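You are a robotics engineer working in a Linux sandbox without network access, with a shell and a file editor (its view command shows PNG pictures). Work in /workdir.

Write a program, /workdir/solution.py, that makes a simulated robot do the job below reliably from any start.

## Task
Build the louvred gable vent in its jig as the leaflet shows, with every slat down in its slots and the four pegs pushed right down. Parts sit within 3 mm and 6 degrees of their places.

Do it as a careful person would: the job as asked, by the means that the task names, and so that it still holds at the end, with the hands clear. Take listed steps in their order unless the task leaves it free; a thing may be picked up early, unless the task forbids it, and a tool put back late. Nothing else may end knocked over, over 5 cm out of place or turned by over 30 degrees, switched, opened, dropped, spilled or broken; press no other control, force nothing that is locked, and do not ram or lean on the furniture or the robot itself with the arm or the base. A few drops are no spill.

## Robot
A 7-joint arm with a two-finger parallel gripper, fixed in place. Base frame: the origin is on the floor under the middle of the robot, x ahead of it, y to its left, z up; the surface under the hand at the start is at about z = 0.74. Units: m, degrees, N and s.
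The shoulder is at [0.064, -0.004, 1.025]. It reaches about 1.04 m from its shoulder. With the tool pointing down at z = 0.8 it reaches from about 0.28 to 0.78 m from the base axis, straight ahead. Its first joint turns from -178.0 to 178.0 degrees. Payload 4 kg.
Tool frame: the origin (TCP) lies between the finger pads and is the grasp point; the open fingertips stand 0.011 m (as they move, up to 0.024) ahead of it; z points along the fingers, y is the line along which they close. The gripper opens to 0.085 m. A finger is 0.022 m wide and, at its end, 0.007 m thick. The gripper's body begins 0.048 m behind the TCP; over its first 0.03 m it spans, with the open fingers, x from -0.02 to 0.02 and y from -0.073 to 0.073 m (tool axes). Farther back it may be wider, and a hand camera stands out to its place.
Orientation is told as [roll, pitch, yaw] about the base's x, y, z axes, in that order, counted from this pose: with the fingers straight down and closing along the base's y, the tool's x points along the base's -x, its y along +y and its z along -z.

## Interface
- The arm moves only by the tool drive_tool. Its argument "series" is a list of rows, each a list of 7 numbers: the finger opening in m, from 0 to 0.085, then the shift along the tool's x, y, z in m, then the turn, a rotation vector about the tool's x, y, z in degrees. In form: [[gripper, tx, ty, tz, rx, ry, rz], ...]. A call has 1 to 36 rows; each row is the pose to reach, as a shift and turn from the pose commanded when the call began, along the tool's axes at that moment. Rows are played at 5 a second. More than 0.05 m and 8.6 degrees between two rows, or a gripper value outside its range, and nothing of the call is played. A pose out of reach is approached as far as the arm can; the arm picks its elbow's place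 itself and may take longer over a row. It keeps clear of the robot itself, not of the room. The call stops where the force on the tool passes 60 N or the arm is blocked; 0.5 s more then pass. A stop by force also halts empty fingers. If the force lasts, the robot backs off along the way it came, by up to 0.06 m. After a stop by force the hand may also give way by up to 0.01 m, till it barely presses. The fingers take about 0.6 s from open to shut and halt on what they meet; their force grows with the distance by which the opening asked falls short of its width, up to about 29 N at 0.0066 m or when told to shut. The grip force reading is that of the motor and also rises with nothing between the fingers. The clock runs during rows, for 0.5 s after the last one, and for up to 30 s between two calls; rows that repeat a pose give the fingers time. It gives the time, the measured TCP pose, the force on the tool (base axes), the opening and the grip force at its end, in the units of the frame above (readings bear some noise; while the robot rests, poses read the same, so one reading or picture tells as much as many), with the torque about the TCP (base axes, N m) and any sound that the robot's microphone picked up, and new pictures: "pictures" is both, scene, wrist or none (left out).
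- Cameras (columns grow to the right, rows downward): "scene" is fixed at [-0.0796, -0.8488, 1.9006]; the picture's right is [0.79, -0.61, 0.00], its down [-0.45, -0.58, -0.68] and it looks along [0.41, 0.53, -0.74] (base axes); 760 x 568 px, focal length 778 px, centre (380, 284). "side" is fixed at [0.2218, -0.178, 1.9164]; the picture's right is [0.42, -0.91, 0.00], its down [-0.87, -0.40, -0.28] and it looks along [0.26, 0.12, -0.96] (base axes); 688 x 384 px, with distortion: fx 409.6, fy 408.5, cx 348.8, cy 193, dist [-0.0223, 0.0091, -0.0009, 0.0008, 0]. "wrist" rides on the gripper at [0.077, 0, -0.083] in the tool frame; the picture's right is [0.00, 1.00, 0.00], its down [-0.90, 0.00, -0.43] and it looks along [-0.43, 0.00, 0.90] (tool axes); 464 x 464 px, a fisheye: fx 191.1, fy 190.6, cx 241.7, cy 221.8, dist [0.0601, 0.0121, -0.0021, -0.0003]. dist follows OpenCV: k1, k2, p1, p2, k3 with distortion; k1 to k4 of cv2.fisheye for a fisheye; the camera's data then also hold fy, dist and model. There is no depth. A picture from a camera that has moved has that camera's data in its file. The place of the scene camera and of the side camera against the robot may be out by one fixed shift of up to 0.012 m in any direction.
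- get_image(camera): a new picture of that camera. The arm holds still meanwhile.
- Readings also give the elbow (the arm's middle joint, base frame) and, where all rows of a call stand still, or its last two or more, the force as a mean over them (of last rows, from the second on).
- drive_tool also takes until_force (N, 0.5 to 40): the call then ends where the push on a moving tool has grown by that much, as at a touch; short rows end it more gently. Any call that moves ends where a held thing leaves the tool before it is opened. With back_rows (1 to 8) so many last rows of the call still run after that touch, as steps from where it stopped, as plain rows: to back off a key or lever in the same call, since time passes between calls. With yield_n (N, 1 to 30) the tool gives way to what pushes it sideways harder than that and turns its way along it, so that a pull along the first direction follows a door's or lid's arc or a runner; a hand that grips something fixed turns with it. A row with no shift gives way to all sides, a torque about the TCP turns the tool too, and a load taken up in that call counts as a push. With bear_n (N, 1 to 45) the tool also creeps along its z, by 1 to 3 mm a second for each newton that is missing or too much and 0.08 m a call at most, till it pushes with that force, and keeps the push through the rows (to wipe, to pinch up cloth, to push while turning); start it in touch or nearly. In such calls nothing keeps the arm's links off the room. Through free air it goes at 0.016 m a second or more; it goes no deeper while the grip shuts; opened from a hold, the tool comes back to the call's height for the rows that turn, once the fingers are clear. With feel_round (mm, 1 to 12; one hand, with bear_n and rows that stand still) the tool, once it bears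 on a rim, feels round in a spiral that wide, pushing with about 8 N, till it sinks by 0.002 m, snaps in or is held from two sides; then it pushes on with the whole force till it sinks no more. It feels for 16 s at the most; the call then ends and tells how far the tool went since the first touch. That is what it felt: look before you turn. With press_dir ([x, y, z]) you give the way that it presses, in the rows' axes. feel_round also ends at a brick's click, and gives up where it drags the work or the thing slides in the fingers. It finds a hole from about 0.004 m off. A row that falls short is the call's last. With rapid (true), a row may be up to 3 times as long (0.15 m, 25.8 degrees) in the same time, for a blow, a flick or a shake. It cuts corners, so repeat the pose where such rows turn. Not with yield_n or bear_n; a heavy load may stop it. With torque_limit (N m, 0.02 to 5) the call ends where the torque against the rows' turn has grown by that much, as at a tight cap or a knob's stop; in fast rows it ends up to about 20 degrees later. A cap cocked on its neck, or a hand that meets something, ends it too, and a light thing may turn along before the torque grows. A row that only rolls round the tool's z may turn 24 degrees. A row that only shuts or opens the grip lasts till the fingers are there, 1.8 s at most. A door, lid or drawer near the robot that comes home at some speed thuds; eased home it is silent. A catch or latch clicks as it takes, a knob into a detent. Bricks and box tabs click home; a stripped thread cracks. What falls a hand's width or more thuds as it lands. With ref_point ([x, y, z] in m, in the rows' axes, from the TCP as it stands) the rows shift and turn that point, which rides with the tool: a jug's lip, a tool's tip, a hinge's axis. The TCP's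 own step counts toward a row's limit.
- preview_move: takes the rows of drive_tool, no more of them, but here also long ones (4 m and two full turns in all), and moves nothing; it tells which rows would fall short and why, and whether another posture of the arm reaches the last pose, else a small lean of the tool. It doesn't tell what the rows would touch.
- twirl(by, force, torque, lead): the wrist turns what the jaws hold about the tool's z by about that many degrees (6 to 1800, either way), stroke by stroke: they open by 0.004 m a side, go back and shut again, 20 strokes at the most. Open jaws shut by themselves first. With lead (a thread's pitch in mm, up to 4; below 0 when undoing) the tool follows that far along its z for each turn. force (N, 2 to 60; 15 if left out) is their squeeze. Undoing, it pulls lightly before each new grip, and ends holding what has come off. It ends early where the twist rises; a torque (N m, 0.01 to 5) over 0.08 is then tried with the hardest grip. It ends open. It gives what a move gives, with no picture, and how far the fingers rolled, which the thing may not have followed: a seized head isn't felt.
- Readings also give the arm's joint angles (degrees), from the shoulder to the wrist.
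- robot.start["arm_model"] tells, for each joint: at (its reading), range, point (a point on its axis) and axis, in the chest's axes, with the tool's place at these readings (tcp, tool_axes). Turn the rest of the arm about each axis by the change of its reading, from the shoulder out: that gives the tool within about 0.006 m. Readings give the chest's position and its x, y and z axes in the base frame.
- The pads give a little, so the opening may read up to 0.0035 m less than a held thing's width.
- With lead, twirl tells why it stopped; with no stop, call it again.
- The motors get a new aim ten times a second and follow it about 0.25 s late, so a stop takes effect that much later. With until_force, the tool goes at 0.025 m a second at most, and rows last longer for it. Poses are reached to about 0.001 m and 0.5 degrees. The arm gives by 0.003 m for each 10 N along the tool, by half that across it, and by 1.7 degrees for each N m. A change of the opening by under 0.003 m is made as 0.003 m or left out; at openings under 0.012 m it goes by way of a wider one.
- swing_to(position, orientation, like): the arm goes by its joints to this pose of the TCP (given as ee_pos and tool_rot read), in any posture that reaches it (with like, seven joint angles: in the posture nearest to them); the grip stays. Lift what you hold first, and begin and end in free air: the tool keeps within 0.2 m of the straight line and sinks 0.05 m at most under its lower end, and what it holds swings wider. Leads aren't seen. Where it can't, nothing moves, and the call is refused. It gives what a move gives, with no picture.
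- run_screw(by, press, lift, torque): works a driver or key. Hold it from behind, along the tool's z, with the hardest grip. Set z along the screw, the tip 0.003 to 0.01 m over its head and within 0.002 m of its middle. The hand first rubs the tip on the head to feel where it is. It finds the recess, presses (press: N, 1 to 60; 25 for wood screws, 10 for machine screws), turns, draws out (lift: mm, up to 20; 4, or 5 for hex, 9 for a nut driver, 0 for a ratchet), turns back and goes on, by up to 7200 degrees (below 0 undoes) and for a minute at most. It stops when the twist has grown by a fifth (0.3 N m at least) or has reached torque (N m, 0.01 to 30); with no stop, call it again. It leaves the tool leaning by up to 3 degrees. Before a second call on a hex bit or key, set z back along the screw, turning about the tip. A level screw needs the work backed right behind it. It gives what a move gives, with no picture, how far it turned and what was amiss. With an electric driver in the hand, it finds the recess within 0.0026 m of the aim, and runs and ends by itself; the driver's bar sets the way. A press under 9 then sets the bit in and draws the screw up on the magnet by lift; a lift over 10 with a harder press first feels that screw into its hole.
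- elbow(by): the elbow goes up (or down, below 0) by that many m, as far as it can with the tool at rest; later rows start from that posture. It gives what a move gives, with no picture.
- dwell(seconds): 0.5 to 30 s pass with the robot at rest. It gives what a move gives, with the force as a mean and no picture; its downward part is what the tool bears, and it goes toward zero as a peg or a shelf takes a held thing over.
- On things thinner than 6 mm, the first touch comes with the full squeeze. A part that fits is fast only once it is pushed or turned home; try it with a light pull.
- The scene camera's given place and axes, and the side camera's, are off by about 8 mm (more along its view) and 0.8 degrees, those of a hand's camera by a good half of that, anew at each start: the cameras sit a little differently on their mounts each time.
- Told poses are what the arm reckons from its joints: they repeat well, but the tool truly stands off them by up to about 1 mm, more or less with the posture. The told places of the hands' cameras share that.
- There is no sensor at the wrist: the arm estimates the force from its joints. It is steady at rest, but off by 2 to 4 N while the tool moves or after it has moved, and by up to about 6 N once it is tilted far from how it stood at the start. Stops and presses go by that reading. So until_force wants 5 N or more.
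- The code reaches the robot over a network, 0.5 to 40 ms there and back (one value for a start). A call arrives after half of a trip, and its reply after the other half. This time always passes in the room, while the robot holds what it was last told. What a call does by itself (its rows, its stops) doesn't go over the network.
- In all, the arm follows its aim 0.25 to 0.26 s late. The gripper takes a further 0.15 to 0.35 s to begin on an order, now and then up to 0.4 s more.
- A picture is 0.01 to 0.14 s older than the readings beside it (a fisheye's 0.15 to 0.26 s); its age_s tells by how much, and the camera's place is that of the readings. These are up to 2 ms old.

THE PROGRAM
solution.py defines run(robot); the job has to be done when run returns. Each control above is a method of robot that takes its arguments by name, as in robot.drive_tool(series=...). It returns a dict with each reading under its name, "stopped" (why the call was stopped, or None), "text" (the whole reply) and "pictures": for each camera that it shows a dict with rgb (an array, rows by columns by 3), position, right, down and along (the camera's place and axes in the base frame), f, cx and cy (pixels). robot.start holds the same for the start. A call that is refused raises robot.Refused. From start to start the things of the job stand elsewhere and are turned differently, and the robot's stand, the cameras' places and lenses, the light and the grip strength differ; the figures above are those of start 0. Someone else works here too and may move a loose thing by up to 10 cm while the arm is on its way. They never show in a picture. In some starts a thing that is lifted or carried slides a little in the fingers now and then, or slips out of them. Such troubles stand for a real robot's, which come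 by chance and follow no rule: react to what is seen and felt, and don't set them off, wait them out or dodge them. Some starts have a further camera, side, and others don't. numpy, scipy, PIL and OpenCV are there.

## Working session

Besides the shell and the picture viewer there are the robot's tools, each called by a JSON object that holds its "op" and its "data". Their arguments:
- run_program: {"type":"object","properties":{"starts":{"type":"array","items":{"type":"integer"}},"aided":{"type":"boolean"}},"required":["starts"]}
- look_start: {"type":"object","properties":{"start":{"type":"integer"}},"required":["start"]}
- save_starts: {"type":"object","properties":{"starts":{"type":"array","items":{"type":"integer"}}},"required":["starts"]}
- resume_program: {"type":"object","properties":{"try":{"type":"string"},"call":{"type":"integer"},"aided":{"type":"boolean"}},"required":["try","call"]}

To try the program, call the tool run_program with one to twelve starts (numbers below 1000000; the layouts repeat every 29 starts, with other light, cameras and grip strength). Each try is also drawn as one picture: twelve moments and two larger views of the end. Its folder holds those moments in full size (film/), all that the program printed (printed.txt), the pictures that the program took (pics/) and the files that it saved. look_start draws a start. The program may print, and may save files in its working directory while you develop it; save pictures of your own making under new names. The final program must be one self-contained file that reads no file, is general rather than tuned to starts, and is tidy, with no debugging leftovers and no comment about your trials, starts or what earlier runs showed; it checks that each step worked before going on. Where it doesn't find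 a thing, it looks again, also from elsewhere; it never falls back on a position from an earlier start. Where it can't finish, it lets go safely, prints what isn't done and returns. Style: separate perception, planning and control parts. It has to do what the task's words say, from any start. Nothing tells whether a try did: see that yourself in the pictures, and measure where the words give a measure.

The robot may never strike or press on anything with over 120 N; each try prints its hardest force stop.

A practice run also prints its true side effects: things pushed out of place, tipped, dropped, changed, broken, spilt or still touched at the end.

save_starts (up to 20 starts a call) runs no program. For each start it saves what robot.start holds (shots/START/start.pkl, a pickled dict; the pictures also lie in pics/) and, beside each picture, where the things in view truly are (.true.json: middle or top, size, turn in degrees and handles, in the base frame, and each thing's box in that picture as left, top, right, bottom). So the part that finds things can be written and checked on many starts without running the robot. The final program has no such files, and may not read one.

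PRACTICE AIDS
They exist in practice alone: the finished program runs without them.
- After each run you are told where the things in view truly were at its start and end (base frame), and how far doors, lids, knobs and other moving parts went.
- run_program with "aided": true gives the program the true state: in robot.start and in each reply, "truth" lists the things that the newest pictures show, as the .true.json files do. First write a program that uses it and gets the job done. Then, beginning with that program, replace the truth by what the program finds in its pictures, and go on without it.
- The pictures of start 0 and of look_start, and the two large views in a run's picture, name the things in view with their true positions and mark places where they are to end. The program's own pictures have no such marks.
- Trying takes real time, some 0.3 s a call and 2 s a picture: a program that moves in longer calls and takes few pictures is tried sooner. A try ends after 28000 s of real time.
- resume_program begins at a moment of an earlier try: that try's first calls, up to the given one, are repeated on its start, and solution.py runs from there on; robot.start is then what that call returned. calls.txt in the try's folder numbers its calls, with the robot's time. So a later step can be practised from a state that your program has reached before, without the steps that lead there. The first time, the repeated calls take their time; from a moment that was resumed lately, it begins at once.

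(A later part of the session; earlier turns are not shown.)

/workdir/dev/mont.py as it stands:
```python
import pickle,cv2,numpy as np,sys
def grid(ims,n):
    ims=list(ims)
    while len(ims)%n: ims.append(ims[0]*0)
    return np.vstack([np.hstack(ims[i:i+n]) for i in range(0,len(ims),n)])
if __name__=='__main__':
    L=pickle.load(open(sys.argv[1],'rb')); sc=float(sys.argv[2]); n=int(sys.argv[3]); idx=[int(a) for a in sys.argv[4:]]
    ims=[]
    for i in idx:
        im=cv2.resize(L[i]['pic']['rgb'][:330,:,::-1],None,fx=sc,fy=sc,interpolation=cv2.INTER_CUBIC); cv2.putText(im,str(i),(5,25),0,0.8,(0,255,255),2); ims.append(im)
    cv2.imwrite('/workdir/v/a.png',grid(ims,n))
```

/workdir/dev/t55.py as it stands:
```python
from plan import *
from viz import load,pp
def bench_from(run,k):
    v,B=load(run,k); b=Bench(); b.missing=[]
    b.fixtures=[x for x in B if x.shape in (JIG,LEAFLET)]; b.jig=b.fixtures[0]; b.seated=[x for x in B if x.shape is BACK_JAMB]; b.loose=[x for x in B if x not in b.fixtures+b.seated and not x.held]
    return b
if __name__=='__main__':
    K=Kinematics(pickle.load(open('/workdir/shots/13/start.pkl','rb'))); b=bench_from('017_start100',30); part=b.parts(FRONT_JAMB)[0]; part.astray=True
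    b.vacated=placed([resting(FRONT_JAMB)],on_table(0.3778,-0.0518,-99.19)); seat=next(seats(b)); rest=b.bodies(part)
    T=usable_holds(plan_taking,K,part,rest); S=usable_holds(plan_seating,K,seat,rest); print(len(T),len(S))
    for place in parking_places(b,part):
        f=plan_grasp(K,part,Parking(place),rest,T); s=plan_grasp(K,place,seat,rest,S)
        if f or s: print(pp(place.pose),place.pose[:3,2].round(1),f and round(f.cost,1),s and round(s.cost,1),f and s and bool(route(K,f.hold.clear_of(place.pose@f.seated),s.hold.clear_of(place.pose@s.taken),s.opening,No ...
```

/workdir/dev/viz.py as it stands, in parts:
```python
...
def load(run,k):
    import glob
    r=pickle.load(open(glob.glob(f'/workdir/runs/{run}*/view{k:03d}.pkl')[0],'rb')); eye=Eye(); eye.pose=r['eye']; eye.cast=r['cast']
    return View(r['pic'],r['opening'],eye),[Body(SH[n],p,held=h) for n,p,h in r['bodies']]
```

```bash
cd /workdir; cat src/25_finding.py; cat dev/show.py
```

```text
def views_of(views, bodies, count):
    """The views in which some bodies show largest."""
    sizes = [int((view.silhouette(bodies) & view.area).sum()) for view in views]
    return [views[k] for k in np.argsort(sizes)[::-1][:count] if sizes[k] > 100]


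def credit(views, bodies, others):
    """How well the views bear out a group of bodies, by edges and by colour: 0 to 1."""
    edges = np.mean([edge_support(views, body, [*bodies, *others]) for body in bodies])
    darkness = colour_support(views, bodies[0], others, "brown") / 0.55 if bodies[0].shape is PEG else 1
    return float(edges * colour_support(views, bodies[0], [*bodies[1:], *others]) * min(1, darkness))


def settle(views, group, frame, others, play=0.0):
    """A group of bodies fitted to the views from a rough frame, as (credit, bodies); others may give by some play."""
    bodies = placed(group, frame)
    fit(views, [Unknown(body, body.freedom) for body in bodies], bodies, others, (3, 2, 1.5, 1))
    bodies[0].holder = group[0].holder
    room = play + clearance(bodies[0], [other for other in others if other is not group[0].holder], 0.01)
    return credit(views, bodies, others) * np.interp(room, (-0.005, -0.002), (0, 1)), bodies


def onto_colour(views, group, frame):
    """The frame nearby in which a group of bodies covers the most of its colour."""
    def moved(step):
        return frame @ shift(*step[:2]) @ turn(step[2] * Z)

    colour = group[0].shape.colour
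    return moved(climb(lambda step: overlap(views, placed(group, moved(step)), colour), (0.008, 0.004, 2), 2))


def find_group(views, group, middle, radius, others, tries=10):
    """The likeliest place of a group of bodies on the table, as (credit, bodies)."""
    main, found = group[0], [(0.0, [])]
    size = np.ptp(apply(main.pose, main.shape.corners), axis=0)[:2]
    plan = PlaneMap(views, main.shape.colour, TABLE_Z + main.highest, middle, radius, min(0.004, size.min() / 5))
    frames = [on_table(x, y, angle + 90 * (size[1] > size[0]))
              for x, y, angle in plan.rectangles(size.max(), size.min(), 5 * tries)]
    frames = [frame for frame in frames if clearance(placed(group, frame)[0], others, 0.01) > -0.005]
    turns = {SLAT_RACK: range(0, 360, 45), STRIP: [0], SLAT: [0]}.get(main.shape, [0, 180])
    for frame in frames[:tries]:
        near = views_of(views, placed(group, frame), 3)
        for angle in turns if near else ():
            start = frame @ turn(angle * Z)
            found += [settle(near, group, rough, others) for rough in (start, onto_colour(near, group, start))]
        if max(score for score, _ in found) > 0.7:
            break
    return max(found, key=lambda result: result[0])


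class Relief:
    """A map of how high the table and some bodies reach about a place."""

    def __init__(self, bodies, place):
        self.middle, heights = place[:2, 3], np.full((600, 600), TABLE_Z, np.float32)
        pieces = [piece for body in bodies if body.shape is not LEAFLET
                  for piece in apply(body.pose, body.shape.pieces)]
        for piece in sorted(pieces, key=lambda corners: corners[:, 2].max()):
            cv2.fillConvexPoly(heights, cv2.convexHull(self.cells(piece)), piece[:, 2].max())
        self.heights = cv2.erode(heights, np.ones((5, 5), np.uint8)).T

    def cells(self, points):
        return np.clip(np.round((points[..., :2] - self.middle) / 0.002) + 300, 0, 599).astype(np.int32)

    def room(self, shape, poses):
        """How far above the relief a shape is, in each of many poses."""
        spans = [np.linspace(-half, half, 7 if half == shape.high.max() else 2) for half in shape.high - 0.002]
        points = np.array(list(itertools.product(*spans))) @ poses[:, :3, :3].transpose(0, 2, 1) + poses[:, None, :3, 3]
        return np.min(points[..., 2] - 0.002 - self.heights[tuple(self.cells(points).T)].T, axis=1)


def landings(dice, shape, last, spread, count):
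    """Random poses in which a part may come to rest after it has fallen from a pose."""
    leans = dice.normal(size=(2, count)) * (dice.random(count) < 0.6)
    yaw, pitch, roll = dice.uniform(-180, 180, count), 12 * leans[0], 25 * leans[1] + dice.choice([0, 90, -90], count)
    if shape is PEG:
        pitch, roll = pitch + dice.choice([0, 45, 90, 90], count), 0 * roll
    else:
        yaw = np.where(dice.random(count) < 0.2, yaw, dice.normal(heading(last[:3, 0]), 14, count))
    poses = np.tile(np.eye(4), (count, 1, 1))
    poses[:, :3, :3] = Rotation.from_euler("ZYX", np.column_stack([yaw, pitch, roll]), degrees=True).as_matrix()
    poses[:, :2, 3] = dice.normal(last[:2, 3], spread, (count, 2))
    poses[:, 2, 3] = TABLE_Z + np.abs(poses[:, 2, :3]) @ shape.high + np.maximum(dice.normal(0, 0.03, count), 0)
    return poses


def on_colour(views, shape, poses):
    """Those of many poses in which the views show the shape's colour along its length; at least one."""
    axis, colour, wrong = np.argmax(shape.size), "brown" if shape is PEG else shape.colour, 0
    points = poses[:, None, :3, 3] + np.array([[-0.7], [0], [0.7]]) * shape.high[axis] * poses[:, None, :3, axis]
    for view in views:
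        level = cv2.dilate(np.maximum(view.colours[colour], 1 - view.area), np.ones((5, 5), np.uint8))
        wrong = wrong + np.sum(1 - level[view.cells(view.pixels(points))], axis=1)
    return poses[wrong <= max(0.4 * len(views), wrong.min())]


def novelty(fields, shape, poses, tolerance):
    """For many poses of a shape, the share of its edges that show where no known body has one."""
    batches = np.array_split(poses, 1 + len(poses) // 1000)
    found, sought = np.hstack([sum(field.hits(shape, batch, tolerance) for field in fields) for batch in batches])
    return found / (sought + 15)


def rough_poses(fields, part, spread, others):
    """A few distinct poses in which a fallen part would account for the strange edges in some views."""
    def rate(poses, tolerance):
        return novelty(fields, shape, poses, tolerance) * np.interp(relief.room(shape, poses), (-0.008, -0.001), (0, 1))

    shape, dice, views = part.shape, np.random.default_rng(0), [field.view for field in fields]
    relief = Relief([body for body in others if body is not part.holder], part.lost_at)
    poses = landings(dice, shape, part.lost_at, spread, int(spread * 2e6))
    poses[:, 2, 3] -= np.minimum(relief.room(shape, poses), 0)
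    levers = np.maximum(np.hypot(np.roll(shape.high, 1), np.roll(shape.high, 2)), 0.03)
    scales = MM * np.r_[np.where(shape.size == shape.size.max(), 3, 1), 1 / levers]
    for keep, size in (1500, 4), (600, 3), (300, 2), (200, 1.5):
        poses = on_colour(views, shape, poses)
        poses = poses[np.argsort(-rate(poses, size))[:keep]]
        scores = rate(poses, size)
        for _ in range(30):
            steps = dice.normal(size=(len(poses), 6)) * scales * size * (dice.random((len(poses), 6)) < 0.5)
            motions = np.tile(np.eye(4), (len(poses), 1, 1))
            motions[:, :3, :3], motions[:, :3, 3] = Rotation.from_rotvec(steps[:, 3:]).as_matrix(), steps[:, :3]
            tried = rate(poses @ motions, size)
            poses[tried > scores], scores = (poses @ motions)[tried > scores], np.maximum(scores, tried)
        poses = poses[np.argsort(-scores)]
    distinct = []
    for pose in poses:
        if all(cKDTree(apply(other, shape.corners)).query(apply(pose, shape.corners))[0].max() > 0.008
               for other in distinct):
            distinct.append(pose)
    return distinct[:8]


def lodged_poses(fields, standing):
    """The likeliest poses of a slat that has come to lean on one of those that stand in the rack."""
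    poses = [slat.pose @ shift(along, side * 0.014, 0.014) @ turn(side * 36 * X)
             for slat in standing for side in (-1, 1) for along in np.arange(-0.04, 0.041, 0.004)]
    return [poses[k] for k in np.argsort(-novelty(fields, SLAT, np.array(poses), 2))[:3]] if poses else []


def laid_level(body, relief):
    """A body that rests square on the relief, as near to another's pose as it can."""
    pose = shift(*body.centre) @ body.level_attitude
    return Body(body.shape, shift(z=-relief.room(body.shape, pose[None])[0]) @ pose)


def trued(views, body):
    """A body's pose; a lying peg is slid along itself, or turned end for end, till its ends look right."""
    def contrast(pose, view):
        aside = unit(np.cross(pose[:3, 2], view.camera[:3, 3] - pose[:3, 3]))
        pixels = view.pixels(pose[:3, 3] + probes @ [pose[:3, 2], aside])
        inside, outside = (view.look_up(view.logs, side) @ [1, 0, -1] for side in pixels)
        steps = (inside - outside) * view.look_up(view.area, pixels[0])
        return np.sum(steps / (np.abs(steps) + 0.2), axis=1).max()

    if body.shape is not PEG or abs(body.axis[2]) > 0.7:
        return body.pose
    outline = np.array([(height, side * np.interp(height, *PEG.lathe.T / MM), 0, side)
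                        for height in np.r_[-41.5:-30, 31:42] for side in (-1, 1)]
                       + [(42.5 * end, (1.5 + end / 2) * k, end, 0) for end in (-1, 1) for k in range(-2, 3)])
    probes = MM * np.array([[outline[:, :2] + side * outline[:, 2:] + (0, play) for play in (-1, -0.5, 0, 0.5, 1)]
                            for side in (-1, 1)])
    poses = [body.pose @ shift(z=slide * MM) @ flip
             for flip in HALF_TURNS[::2] for slide in sorted(np.arange(-14, 14.1, 0.5), key=abs)]
    return max(poses, key=lambda pose: sum(contrast(pose, view) for view in views))


def find_fallen(views, part, spread, others):
    """A part that has come to rest anyhow about where it went missing, as (credit, bodies)."""
    def judged(rough, play=0.0):
        near = views_of(views, [rough], 4) or views
        score, (body,) = settle(near, [rough], UPRIGHT, others, play)
        share = novelty([field for field in fields if field.view in near], shape, body.pose[None], 1.5)[0]
        return score * np.interp(share, (0.2, 0.45), (0.4, 1)), [body]

    shape, relief, fields = part.shape, Relief(others, part.lost_at), [EdgeField(view, others) for view in views]
    standing = [body for body in others if body.holder and body.shape is shape is SLAT]
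    found = [judged(Body(SLAT, pose, RELEASED), PLAY) for pose in lodged_poses(fields, standing)]
    flips = {FRONT_JAMB: HALF_TURNS, RAIL: HALF_TURNS[::2], PEG: HALF_TURNS[::2]}.get(shape, [UPRIGHT])
    for pose, flip in itertools.product(rough_poses(fields, part, spread, others), flips):
        leaning = Body(shape, pose @ flip, LEANING)
        if part.holder and clearance(leaning, [part.holder]) < -0.002:
            leaning.holder = part.holder
        score, (leaning,) = judged(leaning)
        leaning.freedom = RELEASED
        found += [(0.9 * score, [leaning]), judged(laid_level(leaning, relief))]
    return max(found, key=lambda result: result[0])


def find_part(views, part, middle, radius, others):
    """A single part, as (credit, bodies): where it last stood, elsewhere on the table, or fallen anyhow."""
    near = views_of(views, [part], 4)
    found = [settle(near, [part], shift(*step * part.pose[:3, 0]), others) for step in (0, -0.007, 0.007)]
    if max(score for score, _ in found) < 0.65 and part.shape is not PEG:
        lying = resting(part.shape, ON_SIDE if part.shape is SLAT else UPRIGHT)
        found.append(find_group(views, [lying], middle, radius, others))
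    if max(score for score, _ in found) < 0.8 and part.lost_at is not None:
        found.append(find_fallen(views, part, radius / 6, others))
    return max(found, key=lambda result: result[0])


def align_jig(views, frame, eye=None):
    """The jig and its jamb, moved from a rough frame onto their colours; with them the eye."""
    def score(step):
        bodies[:] = placed(JIG_GROUP, frame @ shift(*step[:2]) @ turn(step[2] * Z))
        if eye:
            eye.pose = shift(*step[3:]) @ CAMERA_MOUNT
        return overlap(views, bodies, "wood") + overlap(views, bodies[1:], "red")

    bodies = []
    climb(score, (0.008, 0.008, 2) + (0.008,) * (3 if eye else 0))
    return bodies


def find_jig(views, middle, radius):
    """The rough frame of the jig, from the red jamb that stands on its board; or None."""
    best, found = 0.75, None
    for x, y, angle in PlaneMap(views, "red", TABLE_Z + 0.055, middle, radius, 0.004).rectangles(0.328, 0.024, 6):
        for frame in (on_table(x, y, angle + flip) @ shift(y=-JAMB_Y * MM) for flip in (0, 180)):
            near = views_of(views, placed(JIG_GROUP, frame), 2)
            jig, jamb = align_jig(near, frame)
            score = np.sqrt(colour_support(near, jig, [jamb]) * colour_support(near, jamb))
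            if score > best:
                best, found = score, jig.pose
    return found


def calibrate(views, frame, eye):
    """Fits the jig, its jamb and the camera's place on the hand to views from several sides."""
    bodies = align_jig(views[:3], frame, eye)
    unknowns = [Unknown(body, LYING) for body in bodies] + [Unknown(eye, MOUNTED, expected=CAMERA_MOUNT)]
    fit(views[:3], unknowns, bodies, windows=(5, 4, 3, 2, 1.5))
    fit(views, unknowns, bodies, windows=(3, 2, 1.5))
    fit(views, unknowns + [slack_of(view) for view in views], bodies, windows=(1.5, 1, 1, 0.8, 0.8))
    return bodies


def find_leaflet(views, jig):
    """The leaflet that leans behind the jig, from its outline."""
    rows = LEAFLET.samples[(LEAFLET.samples[:, 2] > 0) & (LEAFLET.samples[:, 5] == 0)][::3]
    sides = np.equal.outer(rows[:, 12], np.unique(rows[:, 12]))
    grid = list(itertools.product(np.arange(-0.2, 0.2, 0.012), np.arange(0.1, 0.28, 0.008)))
    poses = np.array([[jig.pose @ shift(x, y) @ turn(angle * Z) @ LEAFLET_LEAN for x, y in grid]
                      for angle in range(-18, 19, 2)])
    found, sought = np.zeros((2, *poses.shape[:2], sides.shape[1]))
    for view in views:
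        grey = cv2.GaussianBlur(view.logs.mean(axis=2), (0, 0), 1.5)
        slopes = np.dstack([cv2.Sobel(grey, cv2.CV_32F, *order) / 8 for order in ((1, 0), (0, 1))])
        for k, batch in enumerate(poses):
            pixels, ahead = (view.pixels(np.einsum("nij,kj->nki", batch[:, :3, :3], local) + batch[:, None, :3, 3])
                             for local in (rows[:, :3], rows[:, :3] + MM * rows[:, 3:6]))
            normals = unit(ahead - pixels)[..., ::-1] * [-1, 1]
            across = np.abs(np.sum(view.look_up(slopes, pixels) * normals, axis=-1))
            inside = view.look_up(view.area, pixels, cv2.INTER_NEAREST).astype(float)
            found[k] += (inside * across / (across + 0.02)) @ sides
            sought[k] += inside @ sides
    scores = np.prod(found / (sought + 2) + 0.1, axis=-1)
    return Body(LEAFLET, poses[np.unravel_index(scores.argmax(), scores.shape)])


def in_hand(view, part, hold, others):
    """A part that the fingers have just shut on, as a held body; the pads centre and square it."""
    error = inverse(view.tool) @ part.pose @ hold
    pose = shift(error[0, 3], 0, error[2, 3]) @ turn(rotation_vector(error)[1] * Y) @ inverse(hold)
    held = Body(part.shape, pose, held=True)
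    if part.shape not in SMALL:
        fit([view], [Unknown(held, PINCHED)], [held], others, (3, 2, 1.5, 1, 1))
    return held


def locate_held(view, held, others):
    """Fits a held part, which may have slid down or swivelled between the pads."""
    def attempt(drop, pitch):
        start = shift(*-drop * view.tool[2, :3] * [1, 0, 1]) @ turn_about(pitch * Y, pad) @ held.pose
        body = Body(held.shape, start, held=True)
        fit([view], [Unknown(body, SLIDDEN, pivot=pad)], [body], others, (4, 3, 2, 1.5, 1))
        return edge_support([view], body, others) - 2 * drop - abs(pitch) / 300, body.pose

    pad = (0, 0, fingertip(view.opening) - 0.008)
    starts = itertools.product((0, 0.006, 0.012, 0.018, 0.024), (0, -2, 2, -4.5, 4.5, -8, 8))
    held.pose = max((attempt(*start) for start in starts), key=lambda found: found[0])[1]


class Bench:
    """What is known about the things on the table."""

    SUPPORT = {SLAT_RACK: 0.6, PEG_BLOCK: 0.65, SLAT: 0.55, PEG: 0.4}   # needed for things with faint edges

    def __init__(self):
        self.jig = None
        self.fixtures, self.seated, self.loose = [], [], []
        self.missing = [placed(group, on_table(0, 0, 0)) for group in KIT]      # as they last stood
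        self.vacated = []       # the parts that have been taken off the table, as they stood

    def bodies(self, *without):
        return [body for body in self.fixtures + self.seated + self.loose if body not in without]

    def parts(self, shape):
        return [body for body in self.loose if body.shape is shape]

    def is_table(self, point):
        """Whether a point lies amid the places where things have stood, and so on the table."""
        corners = [apply(body.pose, body.shape.corners) for body in self.bodies() + self.vacated]
        hull = cv2.convexHull(np.vstack(corners)[:, :2].astype(np.float32))
        return cv2.pointPolygonTest(hull, (float(point[0]), float(point[1])), False) >= 0

    def near(self, doubted):
        """The loose bodies about a doubted one; of those in a holder, none but itself."""
        return [body for body in self.loose
                if body is doubted or not body.holder and np.linalg.norm((body.centre - doubted.centre)[:2]) < 0.15]

    def group_of(self, body):
        return [body] + [other for other in self.loose if other.holder is body]

    def pick(self, part):
        self.loose.remove(part)
        if not part.holder and not part.astray:
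            self.vacated.append(Body(part.shape, part.pose))

    def stray(self, part, pose, there):
        """Takes in a part that has left the hand outside its seat; one that isn't there is to be looked for."""
        part.astray, part.lost_at = True, pose
        if there:
            self.loose.append(part)
        else:
            self.missing.append([part])

    def find_jig(self, views, close, frame, eye):
        """Takes in the jig and the leaflet, if the close views bear the jig out."""
        jig, jamb = calibrate(close, frame, eye)
        if credit(close, [jig, jamb], []) > 0.55:
            self.jig, self.seated = jig, [jamb]
            self.fixtures = [jig, find_leaflet(views + close, jig)]
        return self.jig is not None

    def confirm(self, views, body):
        """Fits a loose body afresh; tells whether it still is where it was."""
        fitted = Body(body.shape, trued(views, body))
        fit(views, [Unknown(fitted, body.freedom)], [fitted], self.bodies(body), (3, 2, 1.5, 1, 1))
        needed = self.SUPPORT.get(body.shape, 0.6 if body.astray else 0.75)
        there = edge_support(views, fitted, self.bodies(body)) > needed
        if there:
            motion = fitted.pose @ inverse(body.pose)
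            for member in self.group_of(body):
                member.pose = motion @ member.pose
        return there

    def review(self, views, doubted):
        """Counts the loose bodies about a doubted one as missing, unless the views bear them out."""
        for body in self.near(doubted):
            if body in self.loose and not self.confirm(views, body):
                group, body.lost_at = self.group_of(body), body.pose
                self.loose = [other for other in self.loose if other not in group]
                self.missing.append(group)

    def search(self, views, middle, radius, needed):
        """Looks for all that is missing, and takes in what has the needed credit."""
        for group in list(self.missing):
            main = group[0]
            if main.shape in PARTS:
                score, bodies = find_part(views, main, middle, radius, self.bodies())
            else:
                score, bodies = find_group(views, placed(group, inverse(main.footing)), middle, radius, self.bodies())
            if score > needed:
                bodies[0].pose, bodies[0].astray = trued(views_of(views, bodies, 4), bodies[0]), main.astray
                for body in bodies[1:]:
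                    body.holder = bodies[0]
                self.loose += bodies
                self.missing.remove(group)

    def sight(self, view, subject, spread):
        """Fits a held or released part together with the work in the jig; tells its support."""
        unknowns = [Unknown(subject, spread), slack_of(view, 0.0005)] + [Unknown(body, SEATED) for body in self.seated]
        fit([view], unknowns, [subject, self.jig, *self.seated], self.loose, (4, 3, 2, 1.5, 1, 1), 0.35)
        return edge_support([view], subject, self.bodies())


from viz import *
import sys
run,sc,n,over=sys.argv[1],float(sys.argv[2]),int(sys.argv[3]),int(sys.argv[4]); ims=[]
for k in map(int,sys.argv[5:]):
    v,B=load(run,k); im=draw(v,B if over else [],sc,330); cv2.putText(im,str(k),(5,25),0,0.8,(0,255,255),2); ims.append(im)
save(ims,n)
```

```bash
cd /workdir/runs/023_start100; sed -n '/will drop front/,/^c11[0-9]/p' notes.txt | cut -c1-170 | head -60; grep -E "^(5[89]|6[01]|7[789]|80) " trace.txt | cut -c1-420
```

```text
c40 v17   will drop front jamb
c42 v17 DROPPED at row 7 [457.9 -22.7 837.1 h-89.60 t159.70]
c42 v17 TROUBLE dropped for practice | None
c51 v21   find_group front jamb 1 0.0985 [508.6 -30.3 765.0 h-85.07 t0.00]
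c51 v21   find_part front jamb 0.822 [524.6 -34.6 763.8 h-84.08 t90.00] last [377.8 -51.8 765.1 h-99.18 t0.00]
c51 v21 front jamb front jamb [524.6 -34.6 763.8 h-84.08 t90.00] cost 2.4 hold [-12.9 -14.8 0.0 | -85.99 31.30 -31.30] 0.07 0
c53 v22   confirm front jamb 1 0.91 [-0.7 -0.1 1.0 | 0.00 -0.01 -0.00]
c56 v23   confirm front jamb 2 0.826 [0.5 -0.2 -0.4 | 0.00 0.25 0.00]
c60 v24   held 0.05 [0.9 0.6 -0.0 | -0.00 -0.24 -0.26]
c60 v24 PARK [377.8 -51.8 904.0 h80.82 t90.00] [377.8 -51.8 904.0 | -62.47 73.38 62.47]
c61 v24 TROUBLE it slipped out of the fingers | stopped in row 6: the held thing left the tool; the commanded pose is now the measured one
c70 v28   find_group front jamb 1 0.125 [441.4 -309.1 765.0 h5.78 t0.00]
c70 v28   find_part front jamb 0.813 [531.6 -35.3 763.7 h-85.16 t90.00] last [525.1 -34.4 764.1 h-84.32 t90.00]
c70 v28 front jamb front jamb [531.6 -35.3 763.7 h-85.16 t90.00] cost 2.81 hold [-12.9 -14.8 0.0 | -85.99 31.30 -31.30] 0.064 0
c72 v29   confirm front jamb 1 0.917 [-0.0 -0.1 0.1 | 0.00 0.03 -0.00]
c75 v30   confirm front jamb 2 0.945 [0.4 -0.2 -0.1 | 0.00 0.01 -0.00]
c79 v31   held 0.05 [-0.2 0.2 -0.2 | 0.02 0.27 -0.20]
c79 v31 PARK [377.8 -51.8 904.0 h80.82 t90.00] [377.8 -51.8 904.0 | -62.47 73.38 62.47]
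c80 v31 TROUBLE it slipped out of the fingers | stopped in row 31: the held thing left the tool; the commanded pose is now the measured one
c89 v35   find_group front jamb 1 0 []
c89 v35   find_part front jamb 0.716 [311.1 -93.4 772.0 h-2.56 t2.33] last [531.6 -35.6 764.0 h-85.19 t90.00]
c89 v35 front jamb front jamb [311.1 -93.4 772.0 h-2.56 t2.33] cost 1.69 hold [0.0 0.0 18.3 | 180.00 0.00 0.00] 0.044 0
c91 v36   confirm front jamb 1 0.981 [-2.1 -0.1 0.2 | 0.25 -0.16 -0.01]
c94 v37   confirm front jamb 2 0.989 [0.0 0.1 -0.1 | 0.02 -0.00 -0.01]
c98 v38   held 0.0239 [-0.1 0.0 -0.2 | -0.00 0.20 0.15]
c100 v39   aim 0.854 [-0.3 -0.1 0.0 | 0.07 -0.06 0.06] bite 29.9
c102 v40   aim 0.848 [-0.0 -0.0 0.3 | -0.02 0.15 0.01] bite 30.2
c105 v41   aim 0.887 [0.0 -0.1 -0.3 | 0.05 -0.11 0.07] bite 29.9
c105 v41   entered 8.43 8.83 [-1.5, 0.5, -1.6]
c106 v41   down 0.125 [-0.7, -0.8, -0.9]
c109 v42   seated 0.906 [-0.1 -0.1 0.0 | 0.24 -0.15 -0.09]
c109 v42 slat 1 slat [593.8 263.9 775.6 h-27.80 t0.84] cost 0.3 hold [0.0 0.0 31.7 | 180.00 0.00 0.00] 0.022 0
c112 v43   confirm slat rack 1 0.877 [0.1 0.1 -0.0 | 0.00 -0.00 0.21]
58 drive_tool {'series': ([0.0, 0.0, 0.0, 0.0, 0.0, 0.0, 0.0], 3)} -> clock: 172.1; ee_pos: [0.5237, -0.0206, 0.7798]; tool_rot: [0.1, 39.7, 95.5]; force: [-1.3, -0.1, -1.1]; mean force: [-1.66, 0.14, -0.99]; ft_torque: [0.2, -0.15, 0.24]; opening: 0.05; grip_force: 38.3; joint angles: [50.5, 59.9, 47.9, 101.4, -2.1, 39.7, -100.6]; elbow: [0.299, 0.2781, 1.2318]; joints allow a turn about the tool's z of: [130.0, -33
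59 drive_tool {'series': ([0.0, 0.0, 0.0, 0.0, 0.0, 0.0, 0.0], 1), 'pictures': 'wrist'} -> clock: 172.8; ee_pos: [0.5237, -0.0205, 0.7797]; tool_rot: [0.1, 39.7, 95.5]; force: [-1.8, -0.4, -0.5]; mean force: [-1.42, -0.5, -1.02]; ft_torque: [0.29, -0.12, 0.28]; opening: 0.05; grip_force: 38.9; joint angles: [50.5, 59.9, 47.9, 101.3, -2.1, 39.8, -100.6]; elbow: [0.299, 0.2781, 1.2318]; joints allow a turn about the to
60 drive_tool {'series': ([0.0, 0.0192, 0.0, -0.0231, 0.0, 0.0, 0.0], 4), 'until_force': 20} -> clock: 174.6; ee_pos: [0.5236, -0.0207, 0.8092]; tool_rot: [0.1, 39.7, 95.6]; force: [-2.0, -0.8, -2.8]; ft_torque: [0.03, -0.3, 0.24]; opening: 0.05; grip_force: 38.6; joint angles: [51.4, 56.6, 49.6, 101.3, -0.8, 42.5, -99.3]; elbow: [0.287, 0.272, 1.253]; joints allow a turn about the tool's z of: [130.0, -330.0]; chest
61 drive_tool {'series': ([0.0, 0.1009, 0.1334, -0.0895, -7.7443, -75.3894, -82.0669], 33)} -> clock: 176.1; ee_pos: [0.5195, -0.0308, 0.8909]; tool_rot: [8.1, 36.3, 104.0]; force: [-1.3, 1.2, -1.4]; ft_torque: [-0.02, -0.17, 0.32]; opening: 0.0225; grip_force: 2.3; joint angles: [49.0, 46.1, 50.5, 97.5, 3.7, 54.2, -88.4]; elbow: [0.267, 0.226, 1.3129]; joints allow a turn about the tool's z of: [140.0, -310.0]; ches
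77 drive_tool {'series': ([0.0, 0.0, 0.0, 0.0, 0.0, 0.0, 0.0], 3)} -> clock: 230.6; ee_pos: [0.5304, -0.0223, 0.7792]; tool_rot: [0.1, 39.7, 95.1]; force: [-0.1, 0.2, -0.4]; mean force: [-0.8, 0.26, -0.37]; ft_torque: [0.32, -0.29, 0.18]; opening: 0.05; grip_force: 38.4; joint angles: [49.7, 60.4, 47.9, 99.9, -2.4, 40.6, -100.2]; elbow: [0.3041, 0.2759, 1.229]; joints allow a turn about the tool's z of: [120.0, -330.
78 drive_tool {'series': ([0.0, 0.0, 0.0, 0.0, 0.0, 0.0, 0.0], 1), 'pictures': 'wrist'} -> clock: 231.3; ee_pos: [0.5303, -0.0223, 0.7792]; tool_rot: [0.1, 39.7, 95.2]; force: [-0.4, 0.4, -0.3]; mean force: [-0.48, 0.39, -0.29]; ft_torque: [0.05, -0.29, 0.32]; opening: 0.05; grip_force: 39.3; joint angles: [49.7, 60.4, 47.9, 99.9, -2.4, 40.6, -100.2]; elbow: [0.3041, 0.2759, 1.229]; joints allow a turn about the tool
79 drive_tool {'series': ([0.0, 0.0192, 0.0, -0.0231, 0.0, 0.0, 0.0], 4), 'until_force': 20} -> clock: 233.2; ee_pos: [0.5303, -0.0223, 0.8097]; tool_rot: [0.1, 39.7, 95.2]; force: [-1.3, 2.0, -3.1]; ft_torque: [-0.1, -0.17, 0.01]; opening: 0.05; grip_force: 38.9; joint angles: [50.6, 57.0, 49.6, 99.8, -1.1, 43.5, -99.1]; elbow: [0.2922, 0.2698, 1.2499]; joints allow a turn about the tool's z of: [130.0, -330.0]; che
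80 drive_tool {'series': ([0.0, 0.0992, 0.1401, -0.0896, -7.2663, -75.4923, -82.6164], 33)} -> clock: 239.8; ee_pos: [0.434, -0.0605, 0.9606]; tool_rot: [-0.3, -35.6, 170.7]; force: [-1.1, -2.3, -2.2]; ft_torque: [0.4, 0.02, -0.29]; opening: 0.0204; grip_force: 2.5; joint angles: [0.1, 41.0, 17.9, 74.8, -7.4, 101.3, 8.8]; elbow: [0.3378, -0.0049, 1.3409]; joints allow a turn about the tool's z of: [220.0, -220.0]; ch
```

```bash
cd /workdir/runs; for f in */notes.txt; do awk -v f=$f '/cost/ {last=$0} /PARK/ {if (last !~ /slat|peg/) {print f, substr(last,1,150); print "    ", substr($0,1,70); n=6}} n>0 && /TROUBLE|down|interim/ {print "       ", substr($0,1,130); n=0}' $f; done | grep -v "^023_start104" | head -90; echo; grep -c "slipped out" */notes.txt | grep -v ":0"
```

```text
016_start240/notes.txt c210 v56 rail 2 rail [730.5 -403.5 764.8 h31.09 t0.00] cost 2.16 hold [-13.3 0.0 30.7 | 171.67 -0.00 54.13] 0.044 0
     c220 v59 PARK [319.5 -43.6 765.0 h-87.54 t0.00] [319.5 -43.6 765.0 | 0
        c225 v61   down -1.24 [-1.8, -0.7, 0.5]
017_start101/notes.txt c51 v21 front jamb front jamb [414.0 211.2 752.1 h-49.96 t90.00] cost 2.77 hold [-12.9 14.8 -0.0 | 85.99 31.30 31.30] 0.07 0
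     c60 v24 PARK [506.0 144.7 904.0 h136.34 t90.00] [506.0 144.7 904.0 | -
        c65 v26   down -0.101 [-0.9, -0.8, -0.2]
017_start102/notes.txt c51 v21 front jamb front jamb [328.5 -262.0 752.1 h-75.71 t89.76] cost 3.96 hold [34.2 14.3 -0.0 | -41.77 -100.84 100.84] 0.07 0
     c60 v24 PARK [320.4 -270.0 904.0 h7.39 t90.00] [320.4 -270.0 904.0 | 5
        c65 v26   down 0.942 [-0.6, 0.0, 0.8]
017_start103/notes.txt c297 v89 rail 2 rail [506.9 -282.8 751.9 h9.09 t90.00] cost 2.54 hold [-11.5 15.1 -0.0 | 86.94 27.41 27.41] 0.07 0
     c307 v92 PARK [325.8 -26.5 840.6 h94.01 t90.00] [325.8 -26.5 840.6 | 7
        c312 v94   down -0.337 [-1.1, -2.5, 0.9]
018_start100/notes.txt c68 v26 front jamb front jamb [562.6 76.9 764.0 h-89.13 t90.00] cost 5.28 hold [-85.4 19.7 -0.0 | 83.72 39.04 39.04] 0.07 0
     c77 v29 PARK [377.8 -51.7 904.0 h-99.24 t90.00] [377.8 -51.7 904.0 | 7
        c82 v31   down -0.0152 [-1.3, -0.5, -2.2]
018_start103/notes.txt c316 v96 rail 1 rail [508.3 -368.0 767.4 h6.08 t89.61] cost 2 hold [-11.5 -15.1 0.0 | -86.94 27.41 -27.41] 0.07 0
     c325 v99 PARK [326.1 -26.3 840.6 h93.94 t90.00] [326.1 -26.3 840.6 | -
        c330 v101   down -0.593 [-1.7, -1.7, 1.2]
018_start104/notes.txt c65 v28 front jamb front jamb [500.4 382.8 777.0 h131.55 t180.00] cost 2.2 hold [11.6 0.0 -20.9 | 46.59 0.00 -173.87] 0.044 0
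     c74 v31 PARK [363.2 321.8 904.0 h-37.70 t90.00] [363.2 321.8 904.0 | -
        c79 v33   down 0.721 [0.3, -3.7, 3.6]
018_start107/notes.txt c51 v21 front jamb front jamb [346.6 150.2 752.2 h165.44 t90.00] cost 3.47 hold [-14.2 -14.3 0.0 | -84.92 35.18 -35.18] 0.07 0
     c60 v24 PARK [355.8 173.5 904.0 h133.24 t90.00] [355.8 173.5 904.0 | -
        c65 v26   down 0.0767 [-1.2, 0.8, -1.8]
018_start107/notes.txt c293 v83 rail 2 rail [712.7 193.8 752.0 h51.22 t90.07] cost 2.2 hold [-12.9 14.8 -0.0 | 85.99 31.30 31.30] 0.07 0
     c302 v86 PARK [355.8 173.5 840.6 h133.24 t90.00] [355.8 173.5 840.6 | 
        c307 v88   down 0.222 [0.2, -0.6, -1.7]
018_start109/notes.txt c51 v21 front jamb front jamb [311.4 -51.9 752.0 h112.34 t90.00] cost 3.26 hold [-10.0 -15.1 0.0 | -87.75 23.51 -23.51] 0.07 0
     c60 v24 PARK [362.9 40.0 904.0 h49.87 t90.00] [362.9 40.0 904.0 | -38.
        c66 v26   down -0.408 [-2.6, 3.6, 1.2]
018_start109/notes.txt c313 v90 rail 2 rail [422.2 -293.3 751.9 h-13.49 t90.01] cost 3 hold [-11.5 -15.1 0.0 | -86.94 27.41 -27.41] 0.07 0
     c322 v93 PARK [369.7 -39.8 840.6 h94.87 t90.00] [369.7 -39.8 840.6 | -
        c328 v95   down 0.248 [-2.5, 1.7, 1.7]
018_start109/notes.txt c396 v116 cover strip 2 cover strip [593.9 -534.2 756.1 h-1.98 t89.97] cost 2.2 hold [-15.2 17.5 -0.0 | 85.99 31.30 31.30] 0.035 0
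     c405 v119 PARK [369.7 -39.8 898.0 h94.87 t90.00] [369.7 -39.8 898.0 | 
        c411 v121   down -2.32 [-2.0, 0.9, 1.2]
018_start110/notes.txt c292 v82 rail 2 rail [573.3 131.3 751.9 h-40.55 t90.20] cost 2.91 hold [-32.9 -14.8 0.0 | -85.99 31.30 -31.30] 0.07 0
     c301 v85 PARK [279.0 313.7 840.6 h177.68 t90.00] [279.0 313.7 840.6 | 
        c307 v87   down 0.313 [-2.6, -0.6, -3.0]
018_start110/notes.txt c317 v90 rail 2 rail [278.3 313.9 840.7 h146.09 t90.00] cost 0.2 hold [-6.0 0.0 30.5 | 178.46 -0.00 23.49] 0.044 0
     c361 v97 PARK [277.4 316.2 840.7 h142.50 t90.00] [277.4 316.2 840.7 | 
        c362 v97 TROUBLE it slipped out of the fingers | stopped in row 12: the held thing left the tool; the commanded pose is now the me
018_start110/notes.txt c399 v115 rail 2 rail [271.0 314.4 780.4 h78.80 t11.22] cost 0.626 hold [-4.0 0.0 29.9 | 179.32 -0.00 15.69] 0.044 0
     c433 v123 PARK [270.6 314.3 779.8 h-101.21 t11.21] [270.6 314.3 779.8 
        c435 v123 TROUBLE the arm was stopped on its way | None
018_start110/notes.txt c399 v115 rail 2 rail [271.0 314.4 780.4 h78.80 t11.22] cost 0.626 hold [-4.0 0.0 29.9 | 179.32 -0.00 15.69] 0.044 0
     c435 v123 PARK [270.6 314.3 779.8 h-101.21 t11.21] [270.6 314.3 779.8 
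        c436 v123 TROUBLE the arm was stopped on its way | stopped in row 7: the force on the tool passed its limit at 61 N (the readings 
018_start110/notes.txt c399 v115 rail 2 rail [271.0 314.4 780.4 h78.80 t11.22] cost 0.626 hold [-4.0 0.0 29.9 | 179.32 -0.00 15.69] 0.044 0
     c436 v123 PARK [270.6 314.3 779.8 h-101.21 t11.21] [270.6 314.3 779.8 
        c437 v123 TROUBLE the arm was stopped on its way | None
018_start110/notes.txt c399 v115 rail 2 rail [271.0 314.4 780.4 h78.80 t11.22] cost 0.626 hold [-4.0 0.0 29.9 | 179.32 -0.00 15.69] 0.044 0
     c437 v123 PARK [270.6 314.3 779.8 h-101.21 t11.21] [270.6 314.3 779.8 
        c443 v125   down 23.8 [-1.6, -1.0, 10.9]
018_start110/notes.txt c399 v115 rail 2 rail [271.0 314.4 780.4 h78.80 t11.22] cost 0.626 hold [-4.0 0.0 29.9 | 179.32 -0.00 15.69] 0.044 0
     c456 v128 PARK [270.6 314.3 779.8 h-101.21 t11.21] [270.6 314.3 779.8 
        c461 v130   down 4.22 [-2.3, -3.5, 1.3]
019_start101/notes.txt c51 v21 front jamb front jamb [395.4 219.8 752.1 h-50.82 t89.99] cost 2.8 hold [-12.9 14.8 -0.0 | 85.99 31.30 31.30] 0.07 0
     c60 v24 PARK [505.8 144.6 904.0 h136.31 t90.00] [505.8 144.6 904.0 | -
        c65 v26   down 0.176 [-1.3, -3.5, 2.2]
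019_start102/notes.txt c51 v21 front jamb front jamb [391.6 -238.5 757.7 h-93.86 t75.59] cost 3.1 hold [-12.9 -14.8 0.0 | -85.99 31.30 -31.30] 0.07 0
     c60 v24 PARK [310.0 -190.9 904.0 h52.40 t90.00] [310.0 -190.9 904.0 | 
        c65 v26   down 0.426 [0.4, -0.6, -0.7]
019_start104/notes.txt c51 v21 front jamb front jamb [406.3 264.0 752.0 h-45.46 t90.00] cost 2.26 hold [11.5 -15.1 0.0 | 33.83 -107.28 -107.28] 0.07 0
     c60 v24 PARK [363.2 321.5 904.0 h7.34 t90.00] [363.2 321.5 904.0 | 5.7
        c66 v26   down 0.51 [-0.6, -2.9, 0.7]
019_start110/notes.txt c293 v84 rail 2 rail [485.9 225.3 757.8 h-47.13 t75.94] cost 6.09 hold [-25.2 20.4 -0.0 | 89.44 11.77 11.77] 0.064 0
     c302 v87 PARK [170.6 431.2 840.6 h-137.35 t90.00] [170.6 431.2 840.6 |
        c308 v89   down 0.278 [-1.5, -0.6, -0.8]
020_start308/notes.txt c275 v80 cover strip 2 cover strip [764.6 64.6 755.9 h55.76 t90.15] cost 2 hold [-13.6 18.0 -0.0 | 86.94 27.41 27.41] 0.035 0
     c284 v83 PARK [616.8 115.4 898.0 h77.49 t90.00] [616.8 115.4 898.0 | 5
        c289 v85   down -2.45 [-2.8, 1.7, 0.6]
023_start100/notes.txt c51 v21 front jamb front jamb [524.6 -34.6 763.8 h-84.08 t90.00] cost 2.4 hold [-12.9 -14.8 0.0 | -85.99 31.30 -31.30] 0.07 0
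     c60 v24 PARK [377.8 -51.8 904.0 h80.82 t90.00] [377.8 -51.8 904.0 | -6
        c61 v24 TROUBLE it slipped out of the fingers | stopped in row 6: the held thing left the tool; the commanded pose is now the meas
023_start100/notes.txt c70 v28 front jamb front jamb [531.6 -35.3 763.7 h-85.16 t90.00] cost 2.81 hold [-12.9 -14.8 0.0 | -85.99 31.30 -31.30] 0.064 0
     c79 v31 PARK [377.8 -51.8 904.0 h80.82 t90.00] [377.8 -51.8 904.0 | -6
        c80 v31 TROUBLE it slipped out of the fingers | stopped in row 31: the held thing left the tool; the commanded pose is now the mea
     c542 v190 PARK [712.2 184.4 764.8 h41.67 t0.00] [712.2 184.4 764.8 | -
        c547 v192   down -0.139 [-0.2, 0.3, 2.5]
     c587 v205 PARK [711.7 184.6 764.8 h41.63 t0.00] [711.7 184.6 764.8 | 0
        c592 v207   down -0.0462 [-1.0, 0.6, 2.3]
     c631 v219 PARK [711.7 184.8 764.8 h42.05 t0.01] [711.7 184.8 764.8 | 0
        c636 v221   down 0.265 [-0.4, -0.3, 1.6]
     c677 v234 PARK [712.0 185.6 765.1 h-137.68 t0.01] [712.0 185.6 765.1 |
        c683 v236   down -1.36 [0.0, -1.7, 2.6]
     c725 v250 PARK [711.9 185.3 764.9 h42.49 t0.01] [711.9 185.3 764.9 | 0
        c730 v252   down 0.0955 [-0.9, 0.9, 1.1]
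     c769 v264 PARK [711.4 185.2 764.9 h42.44 t0.02] [711.4 185.2 764.9 | 0
        c774 v266   down 1.04 [-0.8, 0.2, 0.1]

013_start130/notes.txt:1
013_start135/notes.txt:2
014_start201/notes.txt:2
014_start203/notes.txt:1
014_start205/notes.txt:1
014_start206/notes.txt:4
014_start207/notes.txt:1
014_start208/notes.txt:1
015_start100/notes.txt:1
015_start105/notes.txt:1
017_start102/notes.txt:1
018_start110/notes.txt:1
019_start105/notes.txt:2
020_start304/notes.txt:1
020_start307/notes.txt:1
020_start308/notes.txt:2
023_start100/notes.txt:2
```

```bash
cd /workdir/dev; cat viz.py; cat t60.py; OMP_NUM_THREADS=1 python3 show.py 023_start104 1.3 3 1 57 58 59 60 133 134; python3 - <<'E'
import pickle
for k in (57,60,133):
    r=pickle.load(open(f'/workdir/runs/023_start104/view{k:03d}.pkl','rb'))
    t=r['truth']
    print(k,[ (x.get('name'),x.get('middle'),x.get('size'),x.get('turn')) for x in (t if isinstance(t,list) else t['wrist']) if 'slat' in str(x.get('name'))][:8])
E
```

```text
from sol import *
import pickle
from mont import grid
np.set_printoptions(suppress=True,precision=2,linewidth=170)
def draw(view,bodies,sc=2,crop=340,others=()):
    im=cv2.resize(view.rgb[:crop,:,::-1],None,fx=sc,fy=sc,interpolation=cv2.INTER_CUBIC); area=view.area
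    cs,_=cv2.findContours(area,cv2.RETR_LIST,cv2.CHAIN_APPROX_NONE); cv2.drawContours(im,[(c*sc).astype(np.int32) for c in cs],-1,(255,120,0),1)
    for b in bodies:
        s=Sighting(view,b,list(bodies)+list(others),2); r,w=s.match(view,1)
        for u,a,c in zip(s.pixels,r,w): cv2.circle(im,tuple((((u+0.5)*sc-0.5)*8).astype(int)),7,(0,255,0) if c>0.2 and abs(a)<1 else (0,0,255),-1,cv2.LINE_AA,3)
    return im
def pp(T): return f'[{T[0,3]*1000:.1f} {T[1,3]*1000:.1f} {T[2,3]*1000:.1f} h{heading(T[:3,0]):.2f} t{np.degrees(np.arccos(np.clip(T[2,2],-1,1))):.2f}]'
def save(ims,n=2): cv2.imwrite('/workdir/v/a.png',grid(ims,n))
SH={s.name:s for s in (JIG,RAIL,STRIP,SLAT,PEG,BACK_JAMB,FRONT_JAMB,PEG_BLOCK,SLAT_RACK,LEAFLET)}
def load(run,k):
    import glob
    r=pickle.load(open(glob.glob(f'/workdir/runs/{run}*/view{k:03d}.pkl')[0],'rb')); eye=Eye(); eye.pose=r['eye']; eye.cast=r['cast']
    return View(r['pic'],r['opening'],eye),[Body(SH[n],p,held=h) for n,p,h in r['bodies']]
# finder + plan on recorded look-arounds
from plan import *
from viz import load,pp,SH
from t55 import bench_from
import time
K=Kinematics(pickle.load(open('/workdir/shots/13/start.pkl','rb')))
def bench_at(run,k):
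    b=bench_from(run,k); jig=b.jig
    inj=[x for x in b.loose if np.abs(apply(inverse(jig.pose),x.centre)[:2]).max()<0.15 and abs(apply(inverse(jig.pose),x.centre)[1])<0.085]
    b.seated+=inj; b.loose=[x for x in b.loose if x not in inj]
    for x in b.loose:
        h={SLAT:SLAT_RACK,PEG:PEG_BLOCK}.get(x.shape)
        if h: x.holder=b.parts(h)[0]; x.freedom=IN_RACK if x.shape is SLAT else IN_HOLE
    return b
if __name__=='__main__':
  for run,k0,ks,at in (('019_start102',34,range(36,40),(530,160,20)),('019_start100',45,range(47,51),(628,245,128)),('019_start104',44,range(46,50),(398,539,47)),('019_start105',68,range(71,75),None),('019_start110',30,range(32,36),(428,439,33))):
    b=bench_at(run,ks[0]); views=[load(run,k)[0] for k in ks]
    prev=[x for x in load(run,k0)[1] if x.shape is SLAT and all(distance_between(x.pose,y.pose)>0.005 for y in b.bodies())]
    part=Body(SLAT,prev[0].pose,IN_RACK); part.holder=b.parts(SLAT_RACK)[0]
    if at is None: at=(*np.mean([v.camera[:2,3] for v in views],axis=0)*1000,45)
    lost=shift(at[0]*MM,at[1]*MM,0.87)@turn(at[2]*Z); b.stray(part,lost,False); b.vacated=[x for x in load(run,15)[1] if x.shape is FRONT_JAMB]; t=time.process_time()
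    b.review(views,Body(SLAT,lost)); c,(f,)=find_part(views,part,lost[:3,3],0.35,b.bodies())
    truth=pickle.load(open(f'/workdir/runs/{run}/view{ks[-1]:03d}.pkl','rb'))['truth']
    print(run,round(c,2),pp(f.pose),'err',min(np.linalg.norm(f.centre-t['centre']) for t in truth if t['name']=='louvre slat')*1000,len(b.missing),time.process_time()-t)
    if c>0.55:
        f.astray=True; b.loose.append(f); S=seats(b); keep=b.seated; b.seated=[keep[0]]; next(S); b.seated=[keep[0]]+[x for x in keep if x.shape is FRONT_JAMB]
        for _ in range(1+sum(x.shape is SLAT for x in keep)): seat=next(S)
        b.seated=keep; p=next(filter(None,plans_for(K,b,seat)),None)
        if not isinstance(p,Move): print('   ',p and 'push'); continue
        g=p.grasp
        print('   plan',seat.label,p.part is f,p.seat is seat,g.cost,g.opening,g.short,pp(f.pose@g.taken@g.hold.pose))
57 [('louvre slat', None, [0.008, 0.144, 0.056], None), ('louvre slat', None, [0.008, 0.144, 0.056], None), ('louvre slat', None, [0.008, 0.144, 0.056], None), ('louvre slat', None, [0.008, 0.144, 0.056], None), ('louvre slat', None, [0.008, 0.144, 0.056], None), ('louvre slat', None, [0.008, 0.144, 0.056], None)]
60 [('louvre slat', None, [0.008, 0.144, 0.056], None), ('louvre slat', None, [0.008, 0.144, 0.056], None), ('louvre slat', None, [0.008, 0.144, 0.056], None), ('louvre slat', None, [0.008, 0.144, 0.056], None), ('louvre slat', None, [0.008, 0.144, 0.056], None), ('louvre slat', None, [0.008, 0.144, 0.056], None)]
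133 [('louvre slat', None, [0.008, 0.144, 0.056], None), ('louvre slat', None, [0.008, 0.144, 0.056], None), ('louvre slat', None, [0.008, 0.144, 0.056], None), ('louvre slat', None, [0.008, 0.144, 0.056], None), ('louvre slat', None, [0.008, 0.144, 0.056], None), ('louvre slat', None, [0.008, 0.144, 0.056], None), ('slat block', None, [0.214, 0.09, 0.026], None)]
```

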